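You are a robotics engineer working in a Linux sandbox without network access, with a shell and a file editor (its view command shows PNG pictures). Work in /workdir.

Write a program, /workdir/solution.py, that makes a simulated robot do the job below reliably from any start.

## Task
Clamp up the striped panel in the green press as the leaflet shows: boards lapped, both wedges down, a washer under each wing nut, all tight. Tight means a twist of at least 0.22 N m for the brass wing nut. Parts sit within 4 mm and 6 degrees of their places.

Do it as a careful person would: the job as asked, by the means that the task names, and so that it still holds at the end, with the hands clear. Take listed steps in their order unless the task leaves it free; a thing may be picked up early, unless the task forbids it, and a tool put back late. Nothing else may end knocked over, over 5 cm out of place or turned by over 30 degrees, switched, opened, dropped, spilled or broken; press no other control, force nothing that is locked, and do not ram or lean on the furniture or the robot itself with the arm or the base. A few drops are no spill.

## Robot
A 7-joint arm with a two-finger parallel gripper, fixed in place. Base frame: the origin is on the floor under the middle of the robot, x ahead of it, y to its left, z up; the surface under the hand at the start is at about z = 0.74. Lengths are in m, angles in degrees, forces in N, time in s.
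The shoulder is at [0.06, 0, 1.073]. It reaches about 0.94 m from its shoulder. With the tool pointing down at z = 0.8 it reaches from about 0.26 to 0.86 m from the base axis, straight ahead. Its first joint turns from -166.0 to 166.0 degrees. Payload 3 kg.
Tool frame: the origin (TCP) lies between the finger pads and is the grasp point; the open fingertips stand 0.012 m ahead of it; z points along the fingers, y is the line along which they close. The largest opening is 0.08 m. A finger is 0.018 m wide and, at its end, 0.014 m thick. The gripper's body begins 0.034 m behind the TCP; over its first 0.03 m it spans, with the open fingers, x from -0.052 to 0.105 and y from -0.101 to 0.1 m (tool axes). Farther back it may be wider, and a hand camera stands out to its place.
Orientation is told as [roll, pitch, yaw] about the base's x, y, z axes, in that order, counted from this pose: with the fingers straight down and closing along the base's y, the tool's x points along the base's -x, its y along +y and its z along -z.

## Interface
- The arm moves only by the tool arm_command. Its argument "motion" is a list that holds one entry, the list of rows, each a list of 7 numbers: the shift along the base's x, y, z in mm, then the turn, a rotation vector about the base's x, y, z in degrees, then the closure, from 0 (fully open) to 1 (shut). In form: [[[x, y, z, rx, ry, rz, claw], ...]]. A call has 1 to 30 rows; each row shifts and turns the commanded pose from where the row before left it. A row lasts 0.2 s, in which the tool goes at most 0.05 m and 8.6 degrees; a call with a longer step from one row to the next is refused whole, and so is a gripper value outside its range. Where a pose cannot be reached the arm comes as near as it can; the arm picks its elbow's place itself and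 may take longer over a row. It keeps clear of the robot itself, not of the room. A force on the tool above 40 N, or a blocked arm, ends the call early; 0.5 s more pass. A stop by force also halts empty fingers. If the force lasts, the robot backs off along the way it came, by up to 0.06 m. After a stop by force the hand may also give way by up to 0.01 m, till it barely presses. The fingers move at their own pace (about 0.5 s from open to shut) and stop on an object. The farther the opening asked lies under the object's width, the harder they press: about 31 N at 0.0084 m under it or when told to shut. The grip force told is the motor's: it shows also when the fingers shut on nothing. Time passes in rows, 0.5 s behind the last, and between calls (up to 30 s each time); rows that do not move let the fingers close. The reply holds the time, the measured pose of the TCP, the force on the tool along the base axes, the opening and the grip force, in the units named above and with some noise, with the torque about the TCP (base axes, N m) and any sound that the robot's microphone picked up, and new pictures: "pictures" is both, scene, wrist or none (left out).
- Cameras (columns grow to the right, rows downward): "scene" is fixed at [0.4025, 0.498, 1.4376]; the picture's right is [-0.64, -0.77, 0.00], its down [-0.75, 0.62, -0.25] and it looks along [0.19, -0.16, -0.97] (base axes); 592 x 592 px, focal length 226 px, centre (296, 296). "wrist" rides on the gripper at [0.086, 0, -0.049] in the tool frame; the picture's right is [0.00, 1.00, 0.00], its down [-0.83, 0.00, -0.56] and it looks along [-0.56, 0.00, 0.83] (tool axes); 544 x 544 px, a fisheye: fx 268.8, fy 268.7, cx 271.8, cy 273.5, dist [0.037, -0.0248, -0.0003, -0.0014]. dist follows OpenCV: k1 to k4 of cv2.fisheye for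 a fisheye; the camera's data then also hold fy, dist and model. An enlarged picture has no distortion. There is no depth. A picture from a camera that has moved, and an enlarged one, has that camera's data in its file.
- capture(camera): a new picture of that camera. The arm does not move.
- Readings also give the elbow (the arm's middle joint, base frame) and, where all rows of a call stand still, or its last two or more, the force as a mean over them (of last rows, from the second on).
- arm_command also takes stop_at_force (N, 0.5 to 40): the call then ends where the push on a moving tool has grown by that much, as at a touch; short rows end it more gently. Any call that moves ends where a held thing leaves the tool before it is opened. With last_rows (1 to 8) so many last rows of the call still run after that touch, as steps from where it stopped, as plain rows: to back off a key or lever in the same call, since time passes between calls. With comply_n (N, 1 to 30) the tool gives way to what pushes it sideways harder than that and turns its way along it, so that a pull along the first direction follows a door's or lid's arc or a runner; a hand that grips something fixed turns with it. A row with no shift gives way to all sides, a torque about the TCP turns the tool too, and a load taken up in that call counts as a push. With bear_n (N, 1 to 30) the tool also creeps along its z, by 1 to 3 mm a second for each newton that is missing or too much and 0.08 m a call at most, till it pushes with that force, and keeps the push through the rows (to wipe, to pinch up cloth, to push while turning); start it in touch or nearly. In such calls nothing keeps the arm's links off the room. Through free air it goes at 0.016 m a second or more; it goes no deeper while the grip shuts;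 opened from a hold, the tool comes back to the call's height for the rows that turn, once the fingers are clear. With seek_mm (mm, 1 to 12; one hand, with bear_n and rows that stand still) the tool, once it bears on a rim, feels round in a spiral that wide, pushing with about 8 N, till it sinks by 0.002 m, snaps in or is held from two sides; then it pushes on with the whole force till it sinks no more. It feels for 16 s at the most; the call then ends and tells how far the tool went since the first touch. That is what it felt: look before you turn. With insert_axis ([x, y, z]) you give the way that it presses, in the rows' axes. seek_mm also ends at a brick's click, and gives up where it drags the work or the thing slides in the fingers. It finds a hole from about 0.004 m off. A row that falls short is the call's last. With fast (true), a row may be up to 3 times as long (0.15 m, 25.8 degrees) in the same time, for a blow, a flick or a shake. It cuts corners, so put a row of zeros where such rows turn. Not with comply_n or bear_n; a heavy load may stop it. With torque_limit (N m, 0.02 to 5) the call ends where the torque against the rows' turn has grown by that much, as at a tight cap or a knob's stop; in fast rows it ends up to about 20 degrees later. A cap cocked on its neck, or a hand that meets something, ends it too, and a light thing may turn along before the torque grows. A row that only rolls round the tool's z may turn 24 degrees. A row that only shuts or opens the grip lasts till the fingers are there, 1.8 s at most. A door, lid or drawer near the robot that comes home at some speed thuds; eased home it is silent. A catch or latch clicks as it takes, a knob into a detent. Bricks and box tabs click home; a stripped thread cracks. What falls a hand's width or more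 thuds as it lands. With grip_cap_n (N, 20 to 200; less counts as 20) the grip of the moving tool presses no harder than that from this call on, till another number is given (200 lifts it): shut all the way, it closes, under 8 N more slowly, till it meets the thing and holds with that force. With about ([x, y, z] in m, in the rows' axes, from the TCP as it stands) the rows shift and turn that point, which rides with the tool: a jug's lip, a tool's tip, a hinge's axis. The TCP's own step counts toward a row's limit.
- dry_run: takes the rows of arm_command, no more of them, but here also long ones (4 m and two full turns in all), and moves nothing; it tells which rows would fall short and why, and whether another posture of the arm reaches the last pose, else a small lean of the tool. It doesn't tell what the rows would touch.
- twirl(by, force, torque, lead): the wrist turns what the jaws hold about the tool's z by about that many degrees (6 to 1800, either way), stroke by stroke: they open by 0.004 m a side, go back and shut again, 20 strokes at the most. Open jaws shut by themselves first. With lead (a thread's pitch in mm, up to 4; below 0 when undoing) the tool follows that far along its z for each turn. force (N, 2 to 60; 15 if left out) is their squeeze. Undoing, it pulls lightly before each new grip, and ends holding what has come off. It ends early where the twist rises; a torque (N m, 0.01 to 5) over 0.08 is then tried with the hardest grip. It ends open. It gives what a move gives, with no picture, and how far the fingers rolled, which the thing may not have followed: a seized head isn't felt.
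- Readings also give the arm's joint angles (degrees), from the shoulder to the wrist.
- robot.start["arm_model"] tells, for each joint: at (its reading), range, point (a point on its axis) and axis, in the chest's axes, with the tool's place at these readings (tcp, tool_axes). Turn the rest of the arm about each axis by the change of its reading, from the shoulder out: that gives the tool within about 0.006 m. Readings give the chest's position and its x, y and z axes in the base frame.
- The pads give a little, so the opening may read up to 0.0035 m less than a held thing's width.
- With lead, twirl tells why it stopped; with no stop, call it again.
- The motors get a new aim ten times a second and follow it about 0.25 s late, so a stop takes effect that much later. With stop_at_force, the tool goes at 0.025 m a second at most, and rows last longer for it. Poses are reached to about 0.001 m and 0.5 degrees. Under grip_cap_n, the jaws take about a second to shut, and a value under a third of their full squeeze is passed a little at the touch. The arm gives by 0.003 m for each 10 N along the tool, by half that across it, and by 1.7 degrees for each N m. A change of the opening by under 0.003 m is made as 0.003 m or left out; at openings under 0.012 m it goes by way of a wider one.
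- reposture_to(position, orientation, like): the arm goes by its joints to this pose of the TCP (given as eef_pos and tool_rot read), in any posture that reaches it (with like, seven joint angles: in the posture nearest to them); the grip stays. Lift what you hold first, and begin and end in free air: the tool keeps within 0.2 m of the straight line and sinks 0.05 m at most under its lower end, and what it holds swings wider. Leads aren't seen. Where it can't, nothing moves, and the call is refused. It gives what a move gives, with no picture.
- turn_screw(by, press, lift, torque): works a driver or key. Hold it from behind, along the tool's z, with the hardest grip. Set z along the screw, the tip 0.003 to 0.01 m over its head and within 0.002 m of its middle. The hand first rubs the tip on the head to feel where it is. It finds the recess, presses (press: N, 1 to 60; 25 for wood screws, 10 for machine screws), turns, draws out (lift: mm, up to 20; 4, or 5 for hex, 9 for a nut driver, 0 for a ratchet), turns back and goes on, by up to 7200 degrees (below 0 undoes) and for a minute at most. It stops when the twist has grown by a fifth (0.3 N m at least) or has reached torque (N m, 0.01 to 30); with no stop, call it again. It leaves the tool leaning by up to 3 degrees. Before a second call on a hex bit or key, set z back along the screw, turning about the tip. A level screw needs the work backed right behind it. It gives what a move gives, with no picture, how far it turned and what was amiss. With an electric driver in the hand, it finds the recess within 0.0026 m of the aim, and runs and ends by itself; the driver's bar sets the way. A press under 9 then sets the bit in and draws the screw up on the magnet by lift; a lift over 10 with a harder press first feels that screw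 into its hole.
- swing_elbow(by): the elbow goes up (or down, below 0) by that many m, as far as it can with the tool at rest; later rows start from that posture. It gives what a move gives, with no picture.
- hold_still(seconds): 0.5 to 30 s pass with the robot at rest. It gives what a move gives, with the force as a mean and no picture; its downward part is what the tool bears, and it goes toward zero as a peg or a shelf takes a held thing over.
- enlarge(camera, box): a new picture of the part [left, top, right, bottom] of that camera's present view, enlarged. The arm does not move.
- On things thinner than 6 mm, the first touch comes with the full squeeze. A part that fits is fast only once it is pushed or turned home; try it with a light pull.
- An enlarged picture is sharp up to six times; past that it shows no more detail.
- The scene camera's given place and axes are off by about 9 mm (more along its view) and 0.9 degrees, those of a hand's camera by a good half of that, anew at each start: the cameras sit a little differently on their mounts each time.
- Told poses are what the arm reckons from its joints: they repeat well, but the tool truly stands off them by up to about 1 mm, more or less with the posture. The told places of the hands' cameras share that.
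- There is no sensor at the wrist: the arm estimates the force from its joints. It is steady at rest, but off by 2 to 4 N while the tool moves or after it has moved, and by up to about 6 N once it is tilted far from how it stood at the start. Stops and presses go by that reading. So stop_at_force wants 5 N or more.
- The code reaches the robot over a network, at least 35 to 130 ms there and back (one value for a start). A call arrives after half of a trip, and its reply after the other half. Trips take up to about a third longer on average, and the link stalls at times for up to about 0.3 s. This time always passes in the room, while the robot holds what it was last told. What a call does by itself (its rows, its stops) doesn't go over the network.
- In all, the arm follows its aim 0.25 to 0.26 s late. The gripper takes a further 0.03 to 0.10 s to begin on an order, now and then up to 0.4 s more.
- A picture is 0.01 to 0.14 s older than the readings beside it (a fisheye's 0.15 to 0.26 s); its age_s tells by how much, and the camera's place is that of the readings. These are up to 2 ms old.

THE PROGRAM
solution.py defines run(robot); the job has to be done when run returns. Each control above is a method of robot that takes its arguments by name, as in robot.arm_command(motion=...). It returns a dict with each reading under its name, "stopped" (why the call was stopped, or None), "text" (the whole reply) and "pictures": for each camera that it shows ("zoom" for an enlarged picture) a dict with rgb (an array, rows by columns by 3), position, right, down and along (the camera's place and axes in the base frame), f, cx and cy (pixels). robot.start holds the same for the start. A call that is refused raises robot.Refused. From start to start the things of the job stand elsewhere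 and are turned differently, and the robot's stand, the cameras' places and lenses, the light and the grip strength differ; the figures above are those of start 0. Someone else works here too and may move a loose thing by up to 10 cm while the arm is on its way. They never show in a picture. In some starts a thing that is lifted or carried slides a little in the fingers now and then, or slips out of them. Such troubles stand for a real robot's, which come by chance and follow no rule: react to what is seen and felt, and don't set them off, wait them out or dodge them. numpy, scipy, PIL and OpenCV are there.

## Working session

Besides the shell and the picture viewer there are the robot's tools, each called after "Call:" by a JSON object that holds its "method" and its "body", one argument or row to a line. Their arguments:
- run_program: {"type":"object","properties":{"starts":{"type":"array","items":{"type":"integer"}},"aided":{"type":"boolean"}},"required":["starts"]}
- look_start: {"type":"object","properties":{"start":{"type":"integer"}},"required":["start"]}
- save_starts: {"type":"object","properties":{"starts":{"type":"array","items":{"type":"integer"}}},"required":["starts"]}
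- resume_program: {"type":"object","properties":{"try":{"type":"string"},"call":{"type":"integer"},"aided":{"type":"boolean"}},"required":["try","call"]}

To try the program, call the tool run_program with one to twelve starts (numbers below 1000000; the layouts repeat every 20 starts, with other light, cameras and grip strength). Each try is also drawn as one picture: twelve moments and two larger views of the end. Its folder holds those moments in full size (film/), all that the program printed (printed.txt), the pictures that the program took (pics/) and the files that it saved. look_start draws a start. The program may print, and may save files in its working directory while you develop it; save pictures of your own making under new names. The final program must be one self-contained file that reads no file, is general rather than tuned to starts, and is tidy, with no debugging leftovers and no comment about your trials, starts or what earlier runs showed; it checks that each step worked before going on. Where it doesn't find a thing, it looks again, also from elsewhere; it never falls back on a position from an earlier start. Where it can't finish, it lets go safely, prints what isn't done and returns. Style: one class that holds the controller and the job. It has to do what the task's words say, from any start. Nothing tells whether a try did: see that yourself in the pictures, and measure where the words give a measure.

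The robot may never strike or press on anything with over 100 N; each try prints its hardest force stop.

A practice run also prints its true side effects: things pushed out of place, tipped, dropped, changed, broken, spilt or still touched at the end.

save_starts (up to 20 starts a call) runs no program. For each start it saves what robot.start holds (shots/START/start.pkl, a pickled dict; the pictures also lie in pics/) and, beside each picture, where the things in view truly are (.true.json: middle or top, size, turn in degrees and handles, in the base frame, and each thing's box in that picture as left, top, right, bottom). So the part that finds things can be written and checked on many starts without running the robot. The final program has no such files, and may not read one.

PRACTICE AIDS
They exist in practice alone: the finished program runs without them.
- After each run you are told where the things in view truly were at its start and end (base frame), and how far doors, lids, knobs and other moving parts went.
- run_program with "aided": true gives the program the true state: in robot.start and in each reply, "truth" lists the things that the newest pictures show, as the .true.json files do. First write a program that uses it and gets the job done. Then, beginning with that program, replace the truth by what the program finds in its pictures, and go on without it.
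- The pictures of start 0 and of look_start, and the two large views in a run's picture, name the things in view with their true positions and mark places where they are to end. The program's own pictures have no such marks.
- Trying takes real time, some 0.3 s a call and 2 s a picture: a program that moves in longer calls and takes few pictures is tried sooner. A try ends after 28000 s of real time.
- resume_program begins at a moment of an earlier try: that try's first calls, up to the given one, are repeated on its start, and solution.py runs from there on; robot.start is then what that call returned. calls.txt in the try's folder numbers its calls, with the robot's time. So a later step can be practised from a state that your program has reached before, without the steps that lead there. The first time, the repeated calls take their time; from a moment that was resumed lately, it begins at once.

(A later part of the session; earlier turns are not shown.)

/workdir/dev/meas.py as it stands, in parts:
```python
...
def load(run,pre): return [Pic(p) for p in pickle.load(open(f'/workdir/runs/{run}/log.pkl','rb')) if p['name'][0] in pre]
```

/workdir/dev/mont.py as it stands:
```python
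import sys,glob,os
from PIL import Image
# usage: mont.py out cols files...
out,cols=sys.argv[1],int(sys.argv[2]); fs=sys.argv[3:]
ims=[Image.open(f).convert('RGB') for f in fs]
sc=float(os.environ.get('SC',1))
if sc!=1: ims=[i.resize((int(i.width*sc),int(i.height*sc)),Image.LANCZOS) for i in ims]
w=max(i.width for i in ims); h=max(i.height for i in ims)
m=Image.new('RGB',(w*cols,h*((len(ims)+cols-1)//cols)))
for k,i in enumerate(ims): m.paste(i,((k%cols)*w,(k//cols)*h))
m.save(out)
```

```bash
cd /workdir/runs/008_start0; head -c 4500 printed.txt; SC=0.9 python3 ../../dev/mont.py /tmp/a.png 2 s40.png s-55.png film/01*.png film/02*.png
```

```text
{'stopped': None, 'text': 'would fall short: row 2 (row 2: the arm is stretched; short by 0.318 m and 0.0 degrees; no clear posture reaches the last pose from here)', 'would fall short': 'row 2 (row 2: the arm is stretched; short by 0.318 m and 0.0 degrees; no clear posture reaches the last pose from here)', 'pictures': {}}
{'stopped': None, 'text': 'every row is in reach', 'every row is in reach': '', 'pictures': {}}
{'stopped': None, 'text': 'would fall short: row 2, 3 (row 2: joint 3, 7 at its end (1 is at the shoulder); short by 0.001 m and 25.0 degrees; another posture of the arm reaches the last pose)', 'would fall short': 'row 2, 3 (row 2: joint 3, 7 at its end (1 is at the shoulder); short by 0.001 m and 25.0 degrees; another posture of the arm reaches the last pose)', 'pictures': {}}
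stopped stopped in row 25: the force on the tool passed its limit at 40 N (the readings are from after the stop); the commanded pose is now the measured one
0 [0.4494, -0.3605, 0.7525] [0.0, 0.0, 0.0] [-0.3, 0.4, 0.3] [-0.04, 0.07, 0.02] [94.1, -42.6, -141.7, 124.3, -53.7, 31.4, -6.5]
time_s: 14.5
eef_pos: [0.4494, -0.3605, 0.7525]
tool_rot: [0.0, 0.0, 0.0]
force: [-0.3, 0.4, 0.3]
ft_torque: [-0.04, 0.07, 0.02]
gripper_width: 0.0317
gripper_force: 0.0
joint angles: [94.1, -42.6, -141.7, 124.3, -53.7, 31.4, -6.5]
elbow: [0.13, -0.2571, 1.2621]
joints allow a turn about the tool's z of: [140.0, -210.0]
chest position: [0.0, 0.0001, 1.073]
chest axes: [[1.0, 0.0, 0.0], [0.0, 1.0, 0.0], [0.0, 0.0, 1.0]]
stops so far: 1, the hardest at 40 N
stopped in row 25: the force on the tool passed its limit at 40 N (the readings are from after the stop); the commanded pose is now the measured one
[0.4494, -0.3604, 0.7524] [-0.3, 0.4, 0.4]
[0.4498, -0.3604, 0.7619] [-1.0, -0.6, 0.4]
stopped stopped in row 25: the force on the tool passed its limit at 40 N (the readings are from after the stop); the commanded pose is now the measured one
20 [0.5596, -0.3598, 0.7548] [-0.1, -19.6, 0.1] [0.6, 0.1, 1.2] [-0.01, 0.25, -0.19] [101.5, -51.2, -144.5, 115.2, -53.7, 13.2, -5.2]
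stopped stopped in row 25: the force on the tool passed its limit at 40 N (the readings are from after the stop); the commanded pose is now the measured one
30 [0.5606, -0.3599, 0.755] [0.0, -29.8, 0.0] [0.2, -0.7, 0.4] [-0.01, 0.21, -0.17] [101.5, -52.8, -147.9, 117.0, -55.1, -1.0, -6.0]
stopped stopped in row 23: the force on the tool changed by as much as was asked; the commanded pose now lies on the row's line, as far along as the tool got
40 [0.5591, -0.3603, 0.7638] [0.1, -39.9, -0.1] [-0.1, -1.0, 3.8] [-0.05, 0.66, -0.15] [100.0, -54.8, -148.8, 119.6, -51.0, -13.6, -13.0]
stopped stopped in row 20: the force on the tool changed by as much as was asked; the commanded pose now lies on the row's line, as far along as the tool got
50 [0.5613, -0.3594, 0.7814] [0.0, -49.8, 0.0] [-5.8, 4.3, 11.0] [-0.18, 1.84, -0.82] [94.2, -59.3, -144.2, 121.3, -49.2, -21.3, -21.0]
stopped stopped in row 16: the force on the tool changed by as much as was asked; the commanded pose now lies on the row's line, as far along as the tool got
60 [0.5597, -0.3605, 0.8012] [-0.1, -60.3, 0.1] [1.5, 0.5, -0.4] [-0.17, 0.24, -0.48] [84.0, -68.4, -135.8, 122.8, -50.1, -24.7, -31.7]
stopped stopped in row 25: the force on the tool changed by as much as was asked; the commanded pose now lies on the row's line, as far along as the tool got
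-30 [0.4492, -0.3601, 0.7553] [-0.1, 29.9, 0.0] [-0.4, -1.1, 1.1] [0.19, 0.17, 0.0] [108.6, -48.3, -143.3, 106.8, -48.6, 69.7, -6.0]
stopped stopped in row 25: the force on the tool changed by as much as was asked; the commanded pose now lies on the row's line, as far along as the tool got
-45 [0.4502, -0.3601, 0.755] [0.0, 45.1, -0.1] [-0.8, 0.0, 1.6] [0.19, 0.02, 0.05] [114.2, -57.2, -142.1, 93.6, -51.0, 90.8, -5.1]
stopped stopped in row 24: the force on the tool changed by as much as was asked; the commanded pose now lies on the row's line, as far along as the tool got
-55 [0.4507, -0.36, 0.7566] [0.1, 54.8, 0.4] [-1.0, -2.2, 1.5] [0.21, 0.01, -0.06] [117.7, -63.7, -141.0, 84.4, -53.8, 103.9, -5.5]
stopped stopped in row 22: the force on the tool changed by as much as was asked; the commanded pose now lies on the row's line, as far along as the tool got
-65 [0.4502, -0.3601, 0.7682] [0.3, 64.9, -0.1] [-1.4, -1.2, -0.2] [0.15, 0.22, 0.06] [121.7, -69.8, -140.2, 74.2, -56.2, 117.5, -6.8]
stopped stopped in row 20: the force on the tool changed by as much as was asked; the 
```

View /tmp/a.png

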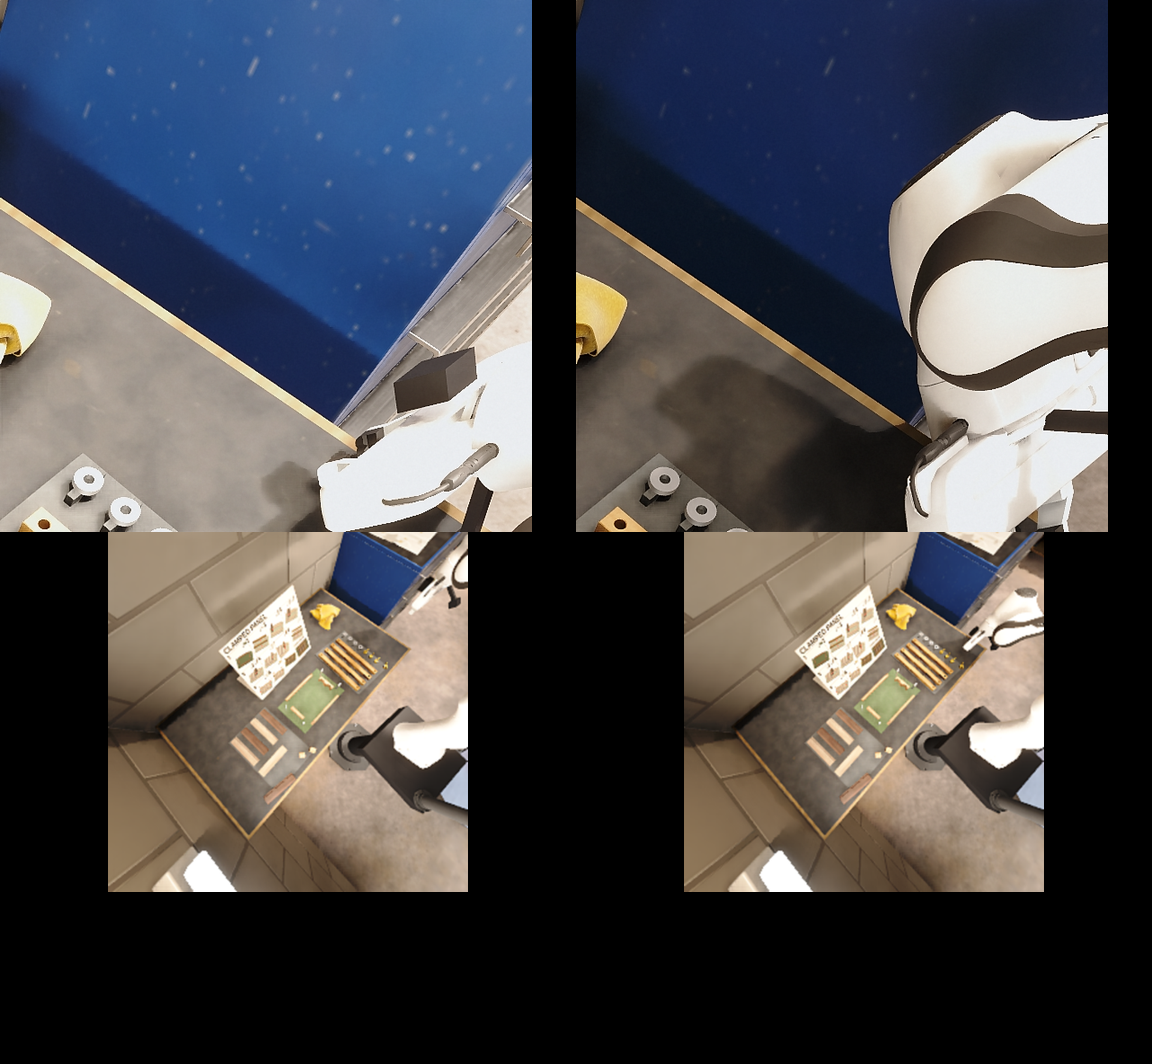

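```bash
cd /workdir
mkdir -p src; cat > src/a_geometry.py <<'EOF'
"""Clamps up the striped panel in the green press, in the order of the leaflet.

Every part is found by fitting its shape to pictures of the wrist camera, is looked at again in
the fingers, and is checked in its place before the next one is fetched. Lengths are in m unless
they are multiplied by MM; poses are 4 x 4 matrices in the base frame.
"""
from types import SimpleNamespace

import cv2
import numpy as np
from scipy.spatial import ConvexHull
from scipy.spatial.transform import Rotation

MM = 1e-3
UP = np.array([0.0, 0.0, 1.0])
FINGERS_DOWN = np.diag([-1.0, 1.0, -1.0])
BENCH_Z = 0.74
FULL_OPENING = 0.08
FINGERTIP = 0.012


# ---------------------------------------------------------------- poses

def pose(position=(0, 0, 0), rotation=np.eye(3)):
    result = np.eye(4)
    result[:3, :3], result[:3, 3] = rotation, position
    return result


def turn(axis, degrees):
    return Rotation.from_rotvec(np.asarray(axis, float) * degrees, degrees=True).as_matrix()


def unit(vector):
    return vector / np.maximum(np.linalg.norm(vector, axis=-1, keepdims=True), 1e-12)


def apply(frame, points):
    return np.asarray(points) @ frame[:3, :3].T + frame[:3, 3]


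def inverse(frame):
    return pose(-frame[:3, :3].T @ frame[:3, 3], frame[:3, :3].T)


def shifted(frame, shift):
    return pose(frame[:3, 3] + shift, frame[:3, :3])


def nudged(frame, step):
    """The frame moved by a shift and a rotation vector, both in its own axes."""
    return frame @ pose(step[:3], Rotation.from_rotvec(step[3:]).as_matrix())


def heading(vector):
    return np.degrees(np.arctan2(vector[1], vector[0]))


def wrapped(degrees, period=360):
    return (degrees + period / 2) % period - period / 2


def angle_between(first, second):
    return np.degrees(np.arccos(np.clip(unit(first) @ unit(second), -1, 1)))


def rotation_between(first, second):
    return turn(unit(np.cross(first, second)), angle_between(first, second))


def tool_axes(yaw, pitch=0.0):
    """Fingers down and the camera looking along yaw; pitch above 0 lifts the camera's side."""
    return turn(UP, yaw) @ turn((0, 1, 0), pitch) @ FINGERS_DOWN


# ---------------------------------------------------------------- shapes (corners in mm)

def block(xs, ys, zs, bevel=0.0, along=2):
    """A box; the bevel runs round its section as seen along the given axis."""
    corners = []
    for signs in np.ndindex(2, 2, 2):
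        corner = np.array([span[side] for span, side in zip((xs, ys, zs), signs)], float)
        for axis in {0, 1, 2} - {along}:
            corners.append(corner + np.eye(3)[axis] * bevel * (1 - 2 * signs[axis]))
    return np.unique(corners, axis=0)


def capped_block(xs, ys, height, bevel=0.8):
    """A box that stands on z = 0, with a bevel round its top."""
    inner = [(low + bevel, high - bevel) for low, high in (xs, ys)]
    return np.vstack([block(xs, ys, (0, height - bevel)), block(*inner, (height, height))])


def lathe(profile, x=0.0, y=0.0, sides=32):
    angles = np.linspace(0, 2 * np.pi, sides, endpoint=False)
    return np.vstack([np.c_[x + r * np.cos(angles), y + r * np.sin(angles), np.full(sides, z)]
                      for r, z in profile])


def prism(profile, half_width):
    return np.array([(x, y, z) for x, z in profile for y in (-half_width, half_width)], float)


def make_shape(pieces, spacing, creased=(), holes=()):
    """A union of convex pieces, with the edge points that a camera may see of it.

    An edge point is a row: place, direction, the normals of its two faces, and whether it
    also shows as a crease. Holes are (x, y, z, radius, side) circles on faces across z.
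    """
    corners = [np.asarray(piece) * MM for piece in pieces]
    hulls = [ConvexHull(piece) for piece in corners]
    planes = [np.unique(hull.equations.round(7), axis=0) for hull in hulls]
    rows = []
    for index, (points, hull) in enumerate(zip(corners, hulls)):
        own = []
        normals = hull.equations[:, :3]
        for face, neighbours in enumerate(hull.neighbors):
            for apex, other in enumerate(neighbours):
                flatness = normals[face] @ normals[other]
                if other < face or flatness > 0.99999:
                    continue
                start, end = points[np.delete(hull.simplices[face], apex)]
                count = int(np.linalg.norm(end - start) / (spacing * MM) + 0.7)
                crease = index in creased and flatness < 0.6
                own += [[*(start + (end - start) * (k + 0.5) / count), *unit(end - start),
                         *normals[face], *normals[other], crease] for k in range(count)]
        own = np.array(own)
        for other, faces in enumerate(planes):
            if other != index:
                gap = (own[:, :3] @ faces[:, :3].T + faces[:, 3]).max(1)
                on_floor = (own[:, 2] < 0.1 * MM) & (corners[other][:, 2].max() < 0.1 * MM)
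                own = own[(gap > 0.3 * MM) | (on_floor & (own[:, 2] > -0.1 * MM) & (index > other))]
        rows.append(own)
    for x, y, z, radius, side in holes:
        for angle in np.linspace(0, 2 * np.pi, 24, endpoint=False):
            out = np.array([np.cos(angle), np.sin(angle), 0])
            place = (np.array([x, y, z]) + radius * out) * MM
            rows.append([[*place, *np.cross(UP, out), 0, 0, side, 0, 0, side, True]])
    every = np.vstack(corners)
    return SimpleNamespace(corners=corners, planes=planes, edges=np.vstack(rows), points=every,
                           radius=np.linalg.norm(every, axis=1).max())


STUDS = np.array([(x, y, 62) for x in (132, -132) for y in (56, -56)]) * MM


def press_shape():
    """Origin in the middle of the base's top, x from the fence to the wedge block."""
    pieces = [block((-155, 155), (-95, 95), (-18, 0)),
              capped_block((-100.2, 100.2), (81, 93.2), 21.5),
              capped_block((-100.2, 100.2), (-93.2, -81), 21.5),
              capped_block((-115.4, -101.2), (-40.2, 40.2), 25.8),
              capped_block((109.5, 120.2), (-42.2, 42.2), 25.8)]
    pieces += [capped_block((102, 113), ys, 25.8)
               for ys in ((-42.2, -33.5), (-10.5, 10.5), (33.5, 42.2))]
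    pieces += [lathe([(4, 0), (4, 60), (3.2, 61.8)], x, y, 24) for x, y, _ in STUDS / MM]
    return make_shape(pieces, 2.5)


def board_shape(overhang, tongue):
    """The overhang is on top toward -x, the tongue below toward +x."""
    upper = block((-18, 11.6 if tongue else 18), (-80, 80), (0, 7), 0.9, along=1)
    lower = block((-12 if overhang else -18, 18), (-80, 80), (-7, 0), 0.9, along=1)
    core = block((-12 if overhang else -18, 11.6 if tongue else 18), (-80, 80), (-6, 6))
    return make_shape([upper, lower, core], 2.5)


def wedge_shape():
    """Stands along z, the narrow end down, and tapers across x."""
    def section(inset):
        half = [(10.15 - inset, -26 + inset), (12.45 - inset, 12), (12.65 - inset, 26 - inset)]
        return half + [(-x, z) for x, z in half]
    return make_shape([np.vstack([prism(section(0), 9.9), prism(section(1.1), 11)])], 1.5)


def nut_shape():
    """Origin in the middle of the hub, the wings up and along x."""
    wing = np.array([(7, -4.2), (13.6, -2.2), (19.5, 6.5), (20.1, 12.8), (17.5, 16.1), (12, 16.1),
                     (6.9, 5.5)])
    pieces = [lathe([(9.55, -5.5), (9.55, 5.5)]), prism(wing, 2.37), prism(wing * (-1, 1), 2.37)]
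    return make_shape(pieces, 1.2, creased=(0,),
                      holes=[(0, 0, 5.5 * side, 4.15, side) for side in (1, -1)])


SHAPES = {
    "press": press_shape(),
    "caul": make_shape([block((-145, 145), (-11, 11), (-8, 8), 0.5, along=0)], 3.0,
                       holes=[(x, 0, 7.6 * side, 4.7, side) for x in (-132, 132) for side in (1, -1)]),
    "first board": board_shape(overhang=False, tongue=True),
    "lapped board": board_shape(overhang=True, tongue=True),
    "last board": board_shape(overhang=True, tongue=False),
    "wedge": wedge_shape(),
    "washer": make_shape([lathe([(12, -2), (12, 2)], sides=48)], 1.2, creased=(0,),
                         holes=[(0, 0, 2 * side, 4.35, side) for side in (1, -1)]),
    "nut": nut_shape(),
}


def thing(kind, frame, **more):
    return SimpleNamespace(kind=kind, shape=SHAPES[kind], pose=frame, **more)


# ---------------------------------------------------------------- the arm

def arm_frames(model, joints):
    """The joints' points and axes, and the tool's pose, in the chest's axes."""
    frame, points, axes = np.eye(4), [], []
    for point, axis, change in zip(model["point"], model["axis"], joints - model["at"]):
        points.append(apply(frame, point))
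        axes.append(frame[:3, :3] @ axis)
        rotation = cv2.Rodrigues(axis * np.radians(change))[0]
        frame = frame @ pose(point - rotation @ point, rotation)
    return np.array(points), np.array(axes), frame @ model["tool"]


def solve_joints(model, target):
    """The elbow-up joint angles that give a tool pose in the chest's axes, or None."""
    low, high = model["range"].T
    azimuth = heading(target[:3, 3] - model["point"][0])
    upright = rotation_between(target[:3, 2], -UP) @ target[:3, :3]
    roll = wrapped(azimuth - heading(-upright[:, 0]) - (low[6] + high[6]) / 2) + (low[6] + high[6]) / 2
    joints = np.array([azimuth, 15, 0, 115, 0, 50, roll], float)
    ease = np.array([1, 1, 0.15, 1, 1, 1, 1])
    for _ in range(40):
        points, axes, tool = arm_frames(model, joints)
        spin = cv2.Rodrigues(target[:3, :3] @ tool[:3, :3].T)[0].ravel()
        error = np.r_[target[:3, 3] - tool[:3, 3], 0.3 * spin]
        if np.linalg.norm(error) < 0.3 * MM:
            return joints
        jacobian = np.c_[np.cross(axes, tool[:3, 3] - points), 0.3 * axes].T * ease
        step = np.degrees(ease * (jacobian.T @ np.linalg.solve(
            jacobian @ jacobian.T + 1e-4 * np.eye(6), error)))
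        joints = np.clip(joints + step * min(1, 25 / np.abs(step).max()), low + 3, high - 3)
    return None
EOF
cat > /tmp/collect.py <<'EOF'
import pickle
class C:
    def __init__(s,robot):
        s.robot=robot; st=robot.start; s.now=st; s.claw=0.; s.aim=s.tool(); s.log=[]
        m={k:np.array(v) for k,v in st['arm_model'].items()}; m['axis']=unit(m['axis'])
        m['tool']=pose(m['tcp'],Rotation.from_matrix(m['tool_axes'].T).as_matrix()); s.model=m
        s.chest=pose(st['chest position'])
        w=st['pictures']['wrist']; s.lens=w; s.mount=inverse(s.aim)@s.campose(w)
    def campose(s,p): return pose(p['position'],Rotation.from_matrix(np.array([p['right'],p['down'],p['along']]).T).as_matrix())
    def tool(s): return pose(s.now['eef_pos'],Rotation.from_euler('xyz',s.now['tool_rot'],degrees=True).as_matrix()@FINGERS_DOWN)
    def ik(s,T): return solve_joints(s.model,inverse(s.chest)@T)
    def split(s,T):
        sw=rotation_between(-UP,T[:3,2]); az=heading(T[:3,3]-[.06,0,0])
        return Rotation.from_matrix(sw).as_rotvec(), az+45+wrapped(heading(-(sw.T@T[:3,0]))-az-45)
    def move(s,T,extra=0):
        (a,ya),(b,yb)=s.split(s.aim),s.split(T); d=T[:3,3]-s.aim[:3,3]
        n=int(max(1,np.ceil(np.linalg.norm(d)/.04),np.ceil((abs(yb-ya)+np.degrees(np.linalg.norm(b-a)))/8)))
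        Rs=[Rotation.from_rotvec(a+(b-a)*k/n).as_matrix()@tool_axes(ya+(yb-ya)*k/n) for k in range(n+1)]
        rows=[[*(d/n*1000),*Rotation.from_matrix(q@p.T).as_rotvec(degrees=True),s.claw] for p,q in zip(Rs,Rs[1:])]+[[0]*6+[s.claw]]*(1+extra)
        for i in range(0,len(rows),30): s.now=s.robot.arm_command(motion=[np.array(rows[i:i+30]).tolist()])
        s.aim=T; e=inverse(T)@s.tool()
        if np.linalg.norm(e[:3,3])>.002 or s.now['stopped']: print('off',e[:3,3],s.now['text'])
    def tidy(s):
        q=s.ik(s.aim); dq=np.abs(q-s.now['joint angles']).max()
        if dq>20:
            t=s.now['time_s']; q0=s.now['joint angles']
            s.now=s.robot.reposture_to(position=s.aim[:3,3].tolist(),orientation=Rotation.from_matrix(s.aim[:3,:3]@FINGERS_DOWN).as_euler('xyz',degrees=True).tolist(),like=q.tolist())
            print('rep',q0,q.round(0),s.now['joint angles'],round(s.now['time_s']-t,1))
    def fish(s,Pc):
        L=s.lens; r=np.hypot(Pc[:,0],Pc[:,1])+1e-9; th=np.arctan2(r,Pc[:,2]); k=L['dist']
        td=th*(1+k[0]*th**2+k[1]*th**4+k[2]*th**6+k[3]*th**8)
        return np.c_[L['cx']+L['f']*td*Pc[:,0]/r,L['cy']+L['fy']*td*Pc[:,1]/r]
    def pic(s,name,P=None,box=None):
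        if box is None:
            u=s.fish(apply(inverse(s.tool()@s.mount),P)); lo=np.clip(u.min(0),40,504); hi=np.clip(u.max(0),40,504); box=[*lo,*hi]
        p=dict(s.robot.enlarge(camera='wrist',box=[int(b) for b in box])['pictures']['zoom']); p.update(name=name,box=box,opening=s.now['gripper_width'],q=s.now['joint angles'],tcp=s.now['eef_pos'],rot=s.now['tool_rot']); s.log.append(p)
    def aimcam(s,target,cam,yaw,pitches):
        for pitch in pitches:
            R=tool_axes(yaw,pitch); T=pose(cam-R@s.mount[:3,3],R)
            if s.ik(T) is not None: s.move(T); return True
        print('unreachable',cam); return False
def find_press(s,pics):
    g=np.mgrid[-0.9:0.9:0.004,-0.9:0.9:0.004].reshape(2,-1).T; P=np.c_[g,np.full(len(g),.758)]; best=None
    for name,p in pics.items():
        Pc=apply(inverse(s.campose(p)),P)
        u=s.fish(Pc) if 'dist' in p else Pc[:,:2]/np.maximum(Pc[:,2:],1e-3)*p['f']+[p['cx'],p['cy']]
        u=u.reshape(450,450,2).astype(np.float32); im=cv2.remap(p['rgb'],u[...,0],u[...,1],cv2.INTER_LINEAR).astype(np.float32)
        m=((im[...,1]-np.maximum(im[...,0],im[...,2]))>0.06*im[...,1]+2).astype(np.uint8)
        m=cv2.morphologyEx(m,cv2.MORPH_CLOSE,np.ones((7,7),np.uint8))
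        for c in cv2.findContours(m,cv2.RETR_EXTERNAL,cv2.CHAIN_APPROX_NONE)[0]:
            (cy,cx),(a,b),ang=cv2.minAreaRect(c)
            if a<b: a,b,ang=b,a,ang+90
            err=abs(a*4-310)+abs(b*4-190)
            if best is None or err<best[0]: best=(err,name,cx*.004-.9,cy*.004-.9,90-ang)
    return best
def run(robot):
    s=C(robot); b=find_press(s,robot.start['pictures']); print(b)
    c=np.array([b[2],b[3],.758]); az=heading(c); yaw=az+wrapped(b[4]+90-az,180)
    F=pose(c,turn(UP,yaw-90))
    ring=lambda c,r:c+lathe([(r,0)])
    corners=apply(F,block((-175,175),(-115,115),(0,60))*MM)
    for k,(off,dy,pit) in enumerate((((0,-.06,.34),0,[20,10,0]),((-.12,-.15,.28),0,[0]),((.12,-.15,.28),0,[0]),((.19,0,.28),90,[0,-10]),((-.16,-.1,.28),-60,[0]))):
        s.aimcam(c,apply(F,off),yaw+dy,pit)
        if k==0: s.tidy()
        s.pic(f'P{k}',corners)
    s.move(pose(apply(F,(0,-.1,.12)),tool_axes(yaw)))
    for cl in(0,.5,1):
        s.claw=cl; s.move(s.aim,3); w=(1-cl)*105+65
        s.pic(f'F{cl}',box=[272-w,370-w*.6,272+w,470])
    s.claw=0; s.move(shifted(s.aim,[0,0,.1]))
    for side,nm in((-1,'B'),(1,'C')):
        t=apply(F,(side*.36,-.06,-.005)); az=heading(t); G=pose(t,turn(UP,az))
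        for k,off in enumerate(((-.06,0,.37),(-.1,.15,.34),(-.1,-.15,.34))):
            s.aimcam(t,apply(G,off),az,[20,10,0,-10,-20])
            if k==0: s.tidy()
            s.pic(f'{nm}{k}',ring(t,.25))
    pickle.dump((s.log,F,s.mount,robot.start.get('truth')),open('log.pkl','wb'))
EOF
cat src/a_geometry.py /tmp/collect.py > solution.py; python3 - <<'EOF'
import pickle,time,types
t=time.time(); import solution as S; print(time.time()-t, {k:len(v.edges) for k,v in S.SHAPES.items()})
import numpy as np
for i in range(20):
    st=pickle.load(open(f'shots/{i}/start.pkl','rb')); s=S.C(types.SimpleNamespace(start=st))
    b=S.find_press(s,st['pictures']); t=time.time(); q=s.ik(s.aim)
    print(i,round(b[0]),b[1],np.round(b[2:],3),q.round(0),round(time.time()-t,3),np.abs(S.arm_frames(s.model,np.array(st['joint angles']))[2]-S.inverse(s.chest)@s.aim).max().round(4),s.mount[:3,3].round(4))
EOF
```

```text
0.9979591369628906 {'press': 5237, 'caul': 920, 'first board': 520, 'lapped board': 714, 'last board': 518, 'wedge': 628, 'washer': 432, 'nut': 592}
0 425 wrist [ 0.416  0.346 33.69 ] [ 58. -14.   0. 132.   0.  62.  58.] 0.003 0.0012 [ 0.0859  0.0002 -0.0497]
1 12 scene [  0.453   0.2   -84.883] [ -5. -14.   0. 134.  -0.  61.  -5.] 0.003 0.0005 [ 0.0864  0.0002 -0.0498]
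2 354 scene [  0.493   0.077 -60.945] [-41. -36.  -0. 151.   0.  65. -41.] 0.003 0.0022 [ 0.0861  0.0002 -0.05  ]
3 14 wrist [  0.477   0.118 -84.207] [ 51.  -3.  -0. 126.   0.  57.  51.] 0.002 0.0009 [ 0.0861  0.0003 -0.0497]
4 116 scene [  0.425   0.148 -84.289] [  5. -26.  -0. 153.  -0.  53.   5.] 0.003 0.0004 [ 0.086   0.0002 -0.0499]
5 12 scene [  0.484   0.232 -90.   ] [-29. -13.  -0. 141.  -0.  52. -29.] 0.002 0.0017 [ 0.0862  0.0002 -0.0499]
6 1 wrist [4.8100e-01 7.7000e-02 8.3234e+01] [ 43. -16.   0. 138.   0.  58.  43.] 0.003 0.0004 [ 0.086   0.0002 -0.0498]
7 13 scene [  0.396   0.261 -76.759] [ 22. -22.  -0. 151.  -0.  50.  22.] 0.003 0.0012 [ 0.0862  0.     -0.0499]
8 5 scene [  0.222   0.504 -38.395] [106. -14.  -0. 147.  -0.  47. 106.] 0.002 0.0031 [ 0.086   0.     -0.0497]
9 16 scene [  0.478   0.236 -78.69 ] [-16. -26.  -0. 146.   0.  60. -16.] 0.003 0.0004 [ 0.0862  0.0001 -0.0496]
10 21 scene [  0.335   0.425 -43.781] [ 50.  -6.   0. 127.   0.  60.  50.] 0.003 0.001 [ 0.086   0.0004 -0.0497]Traceback (most recent call last):
  File "<stdin>", line 7, in <module>
TypeError: 'NoneType' object is not subscriptable
```

```bash
cd /workdir && ls && cat src/a_geometry.py
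```

```text
dev
pics
runs
shots
solution.py
src
start0
"""Clamps up the striped panel in the green press, in the order of the leaflet.

Every part is found by fitting its shape to pictures of the wrist camera, is looked at again in
the fingers, and is checked in its place before the next one is fetched. Lengths are in m unless
they are multiplied by MM; poses are 4 x 4 matrices in the base frame.
"""
from types import SimpleNamespace

import cv2
import numpy as np
from scipy.spatial import ConvexHull
from scipy.spatial.transform import Rotation

MM = 1e-3
UP = np.array([0.0, 0.0, 1.0])
FINGERS_DOWN = np.diag([-1.0, 1.0, -1.0])
BENCH_Z = 0.74
FULL_OPENING = 0.08
FINGERTIP = 0.012


# ---------------------------------------------------------------- poses

def pose(position=(0, 0, 0), rotation=np.eye(3)):
    result = np.eye(4)
    result[:3, :3], result[:3, 3] = rotation, position
    return result


def turn(axis, degrees):
    return Rotation.from_rotvec(np.asarray(axis, float) * degrees, degrees=True).as_matrix()


def unit(vector):
    return vector / np.maximum(np.linalg.norm(vector, axis=-1, keepdims=True), 1e-12)


def apply(frame, points):
    return np.asarray(points) @ frame[:3, :3].T + frame[:3, 3]


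def inverse(frame):
    return pose(-frame[:3, :3].T @ frame[:3, 3], frame[:3, :3].T)


def shifted(frame, shift):
    return pose(frame[:3, 3] + shift, frame[:3, :3])


def nudged(frame, step):
    """The frame moved by a shift and a rotation vector, both in its own axes."""
    return frame @ pose(step[:3], Rotation.from_rotvec(step[3:]).as_matrix())


def heading(vector):
    return np.degrees(np.arctan2(vector[1], vector[0]))


def wrapped(degrees, period=360):
    return (degrees + period / 2) % period - period / 2


def angle_between(first, second):
    return np.degrees(np.arccos(np.clip(unit(first) @ unit(second), -1, 1)))


def rotation_between(first, second):
    return turn(unit(np.cross(first, second)), angle_between(first, second))


def tool_axes(yaw, pitch=0.0):
    """Fingers down and the camera looking along yaw; pitch above 0 lifts the camera's side."""
    return turn(UP, yaw) @ turn((0, 1, 0), pitch) @ FINGERS_DOWN


# ---------------------------------------------------------------- shapes (corners in mm)

def block(xs, ys, zs, bevel=0.0, along=2):
    """A box; the bevel runs round its section as seen along the given axis."""
    corners = []
    for signs in np.ndindex(2, 2, 2):
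        corner = np.array([span[side] for span, side in zip((xs, ys, zs), signs)], float)
        for axis in {0, 1, 2} - {along}:
            corners.append(corner + np.eye(3)[axis] * bevel * (1 - 2 * signs[axis]))
    return np.unique(corners, axis=0)


def capped_block(xs, ys, height, bevel=0.8):
    """A box that stands on z = 0, with a bevel round its top."""
    inner = [(low + bevel, high - bevel) for low, high in (xs, ys)]
    return np.vstack([block(xs, ys, (0, height - bevel)), block(*inner, (height, height))])


def lathe(profile, x=0.0, y=0.0, sides=32):
    angles = np.linspace(0, 2 * np.pi, sides, endpoint=False)
    return np.vstack([np.c_[x + r * np.cos(angles), y + r * np.sin(angles), np.full(sides, z)]
                      for r, z in profile])


def prism(profile, half_width):
    return np.array([(x, y, z) for x, z in profile for y in (-half_width, half_width)], float)


def make_shape(pieces, spacing, creased=(), holes=()):
    """A union of convex pieces, with the edge points that a camera may see of it.

    An edge point is a row: place, direction, the normals of its two faces, and whether it
    also shows as a crease. Holes are (x, y, z, radius, side) circles on faces across z.
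    """
    corners = [np.asarray(piece) * MM for piece in pieces]
    hulls = [ConvexHull(piece) for piece in corners]
    planes = [np.unique(hull.equations.round(7), axis=0) for hull in hulls]
    rows = []
    for index, (points, hull) in enumerate(zip(corners, hulls)):
        own = []
        normals = hull.equations[:, :3]
        for face, neighbours in enumerate(hull.neighbors):
            for apex, other in enumerate(neighbours):
                flatness = normals[face] @ normals[other]
                if other < face or flatness > 0.99999:
                    continue
                start, end = points[np.delete(hull.simplices[face], apex)]
                count = int(np.linalg.norm(end - start) / (spacing * MM) + 0.7)
                crease = index in creased and flatness < 0.6
                own += [[*(start + (end - start) * (k + 0.5) / count), *unit(end - start),
                         *normals[face], *normals[other], crease] for k in range(count)]
        own = np.array(own)
        for other, faces in enumerate(planes):
            if other != index:
                gap = (own[:, :3] @ faces[:, :3].T + faces[:, 3]).max(1)
                on_floor = (own[:, 2] < 0.1 * MM) & (corners[other][:, 2].max() < 0.1 * MM)
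                own = own[(gap > 0.3 * MM) | (on_floor & (own[:, 2] > -0.1 * MM) & (index > other))]
        rows.append(own)
    for x, y, z, radius, side in holes:
        for angle in np.linspace(0, 2 * np.pi, 24, endpoint=False):
            out = np.array([np.cos(angle), np.sin(angle), 0])
            place = (np.array([x, y, z]) + radius * out) * MM
            rows.append([[*place, *np.cross(UP, out), 0, 0, side, 0, 0, side, True]])
    every = np.vstack(corners)
    return SimpleNamespace(corners=corners, planes=planes, edges=np.vstack(rows), points=every,
                           radius=np.linalg.norm(every, axis=1).max())


STUDS = np.array([(x, y, 62) for x in (132, -132) for y in (56, -56)]) * MM


def press_shape():
    """Origin in the middle of the base's top, x from the fence to the wedge block."""
    pieces = [block((-155, 155), (-95, 95), (-18, 0)),
              capped_block((-100.2, 100.2), (81, 93.2), 21.5),
              capped_block((-100.2, 100.2), (-93.2, -81), 21.5),
              capped_block((-115.4, -101.2), (-40.2, 40.2), 25.8),
              capped_block((109.5, 120.2), (-42.2, 42.2), 25.8)]
    pieces += [capped_block((102, 113), ys, 25.8)
               for ys in ((-42.2, -33.5), (-10.5, 10.5), (33.5, 42.2))]
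    pieces += [lathe([(4, 0), (4, 60), (3.2, 61.8)], x, y, 24) for x, y, _ in STUDS / MM]
    return make_shape(pieces, 2.5)


def board_shape(overhang, tongue):
    """The overhang is on top toward -x, the tongue below toward +x."""
    upper = block((-18, 11.6 if tongue else 18), (-80, 80), (0, 7), 0.9, along=1)
    lower = block((-12 if overhang else -18, 18), (-80, 80), (-7, 0), 0.9, along=1)
    core = block((-12 if overhang else -18, 11.6 if tongue else 18), (-80, 80), (-6, 6))
    return make_shape([upper, lower, core], 2.5)


def wedge_shape():
    """Stands along z, the narrow end down, and tapers across x."""
    def section(inset):
        half = [(10.15 - inset, -26 + inset), (12.45 - inset, 12), (12.65 - inset, 26 - inset)]
        return half + [(-x, z) for x, z in half]
    return make_shape([np.vstack([prism(section(0), 9.9), prism(section(1.1), 11)])], 1.5)


def nut_shape():
    """Origin in the middle of the hub, the wings up and along x."""
    wing = np.array([(7, -4.2), (13.6, -2.2), (19.5, 6.5), (20.1, 12.8), (17.5, 16.1), (12, 16.1),
                     (6.9, 5.5)])
    pieces = [lathe([(9.55, -5.5), (9.55, 5.5)]), prism(wing, 2.37), prism(wing * (-1, 1), 2.37)]
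    return make_shape(pieces, 1.2, creased=(0,),
                      holes=[(0, 0, 5.5 * side, 4.15, side) for side in (1, -1)])


SHAPES = {
    "press": press_shape(),
    "caul": make_shape([block((-145, 145), (-11, 11), (-8, 8), 0.5, along=0)], 3.0,
                       holes=[(x, 0, 7.6 * side, 4.7, side) for x in (-132, 132) for side in (1, -1)]),
    "first board": board_shape(overhang=False, tongue=True),
    "lapped board": board_shape(overhang=True, tongue=True),
    "last board": board_shape(overhang=True, tongue=False),
    "wedge": wedge_shape(),
    "washer": make_shape([lathe([(12, -2), (12, 2)], sides=48)], 1.2, creased=(0,),
                         holes=[(0, 0, 2 * side, 4.35, side) for side in (1, -1)]),
    "nut": nut_shape(),
}


def thing(kind, frame, **more):
    return SimpleNamespace(kind=kind, shape=SHAPES[kind], pose=frame, **more)


# ---------------------------------------------------------------- the arm

def arm_frames(model, joints):
    """The joints' points and axes, and the tool's pose, in the chest's axes."""
    frame, points, axes = np.eye(4), [], []
    for point, axis, change in zip(model["point"], model["axis"], joints - model["at"]):
        points.append(apply(frame, point))
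        axes.append(frame[:3, :3] @ axis)
        rotation = cv2.Rodrigues(axis * np.radians(change))[0]
        frame = frame @ pose(point - rotation @ point, rotation)
    return np.array(points), np.array(axes), frame @ model["tool"]


def solve_joints(model, target):
    """The elbow-up joint angles that give a tool pose in the chest's axes, or None."""
    low, high = model["range"].T
    azimuth = heading(target[:3, 3] - model["point"][0])
    upright = rotation_between(target[:3, 2], -UP) @ target[:3, :3]
    roll = wrapped(azimuth - heading(-upright[:, 0]) - (low[6] + high[6]) / 2) + (low[6] + high[6]) / 2
    joints = np.array([azimuth, 15, 0, 115, 0, 50, roll], float)
    ease = np.array([1, 1, 0.15, 1, 1, 1, 1])
    for _ in range(40):
        points, axes, tool = arm_frames(model, joints)
        spin = cv2.Rodrigues(target[:3, :3] @ tool[:3, :3].T)[0].ravel()
        error = np.r_[target[:3, 3] - tool[:3, 3], 0.3 * spin]
        if np.linalg.norm(error) < 0.3 * MM:
            return joints
        jacobian = np.c_[np.cross(axes, tool[:3, 3] - points), 0.3 * axes].T * ease
        step = np.degrees(ease * (jacobian.T @ np.linalg.solve(
            jacobian @ jacobian.T + 1e-4 * np.eye(6), error)))
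        joints = np.clip(joints + step * min(1, 25 / np.abs(step).max()), low + 3, high - 3)
    return None
```

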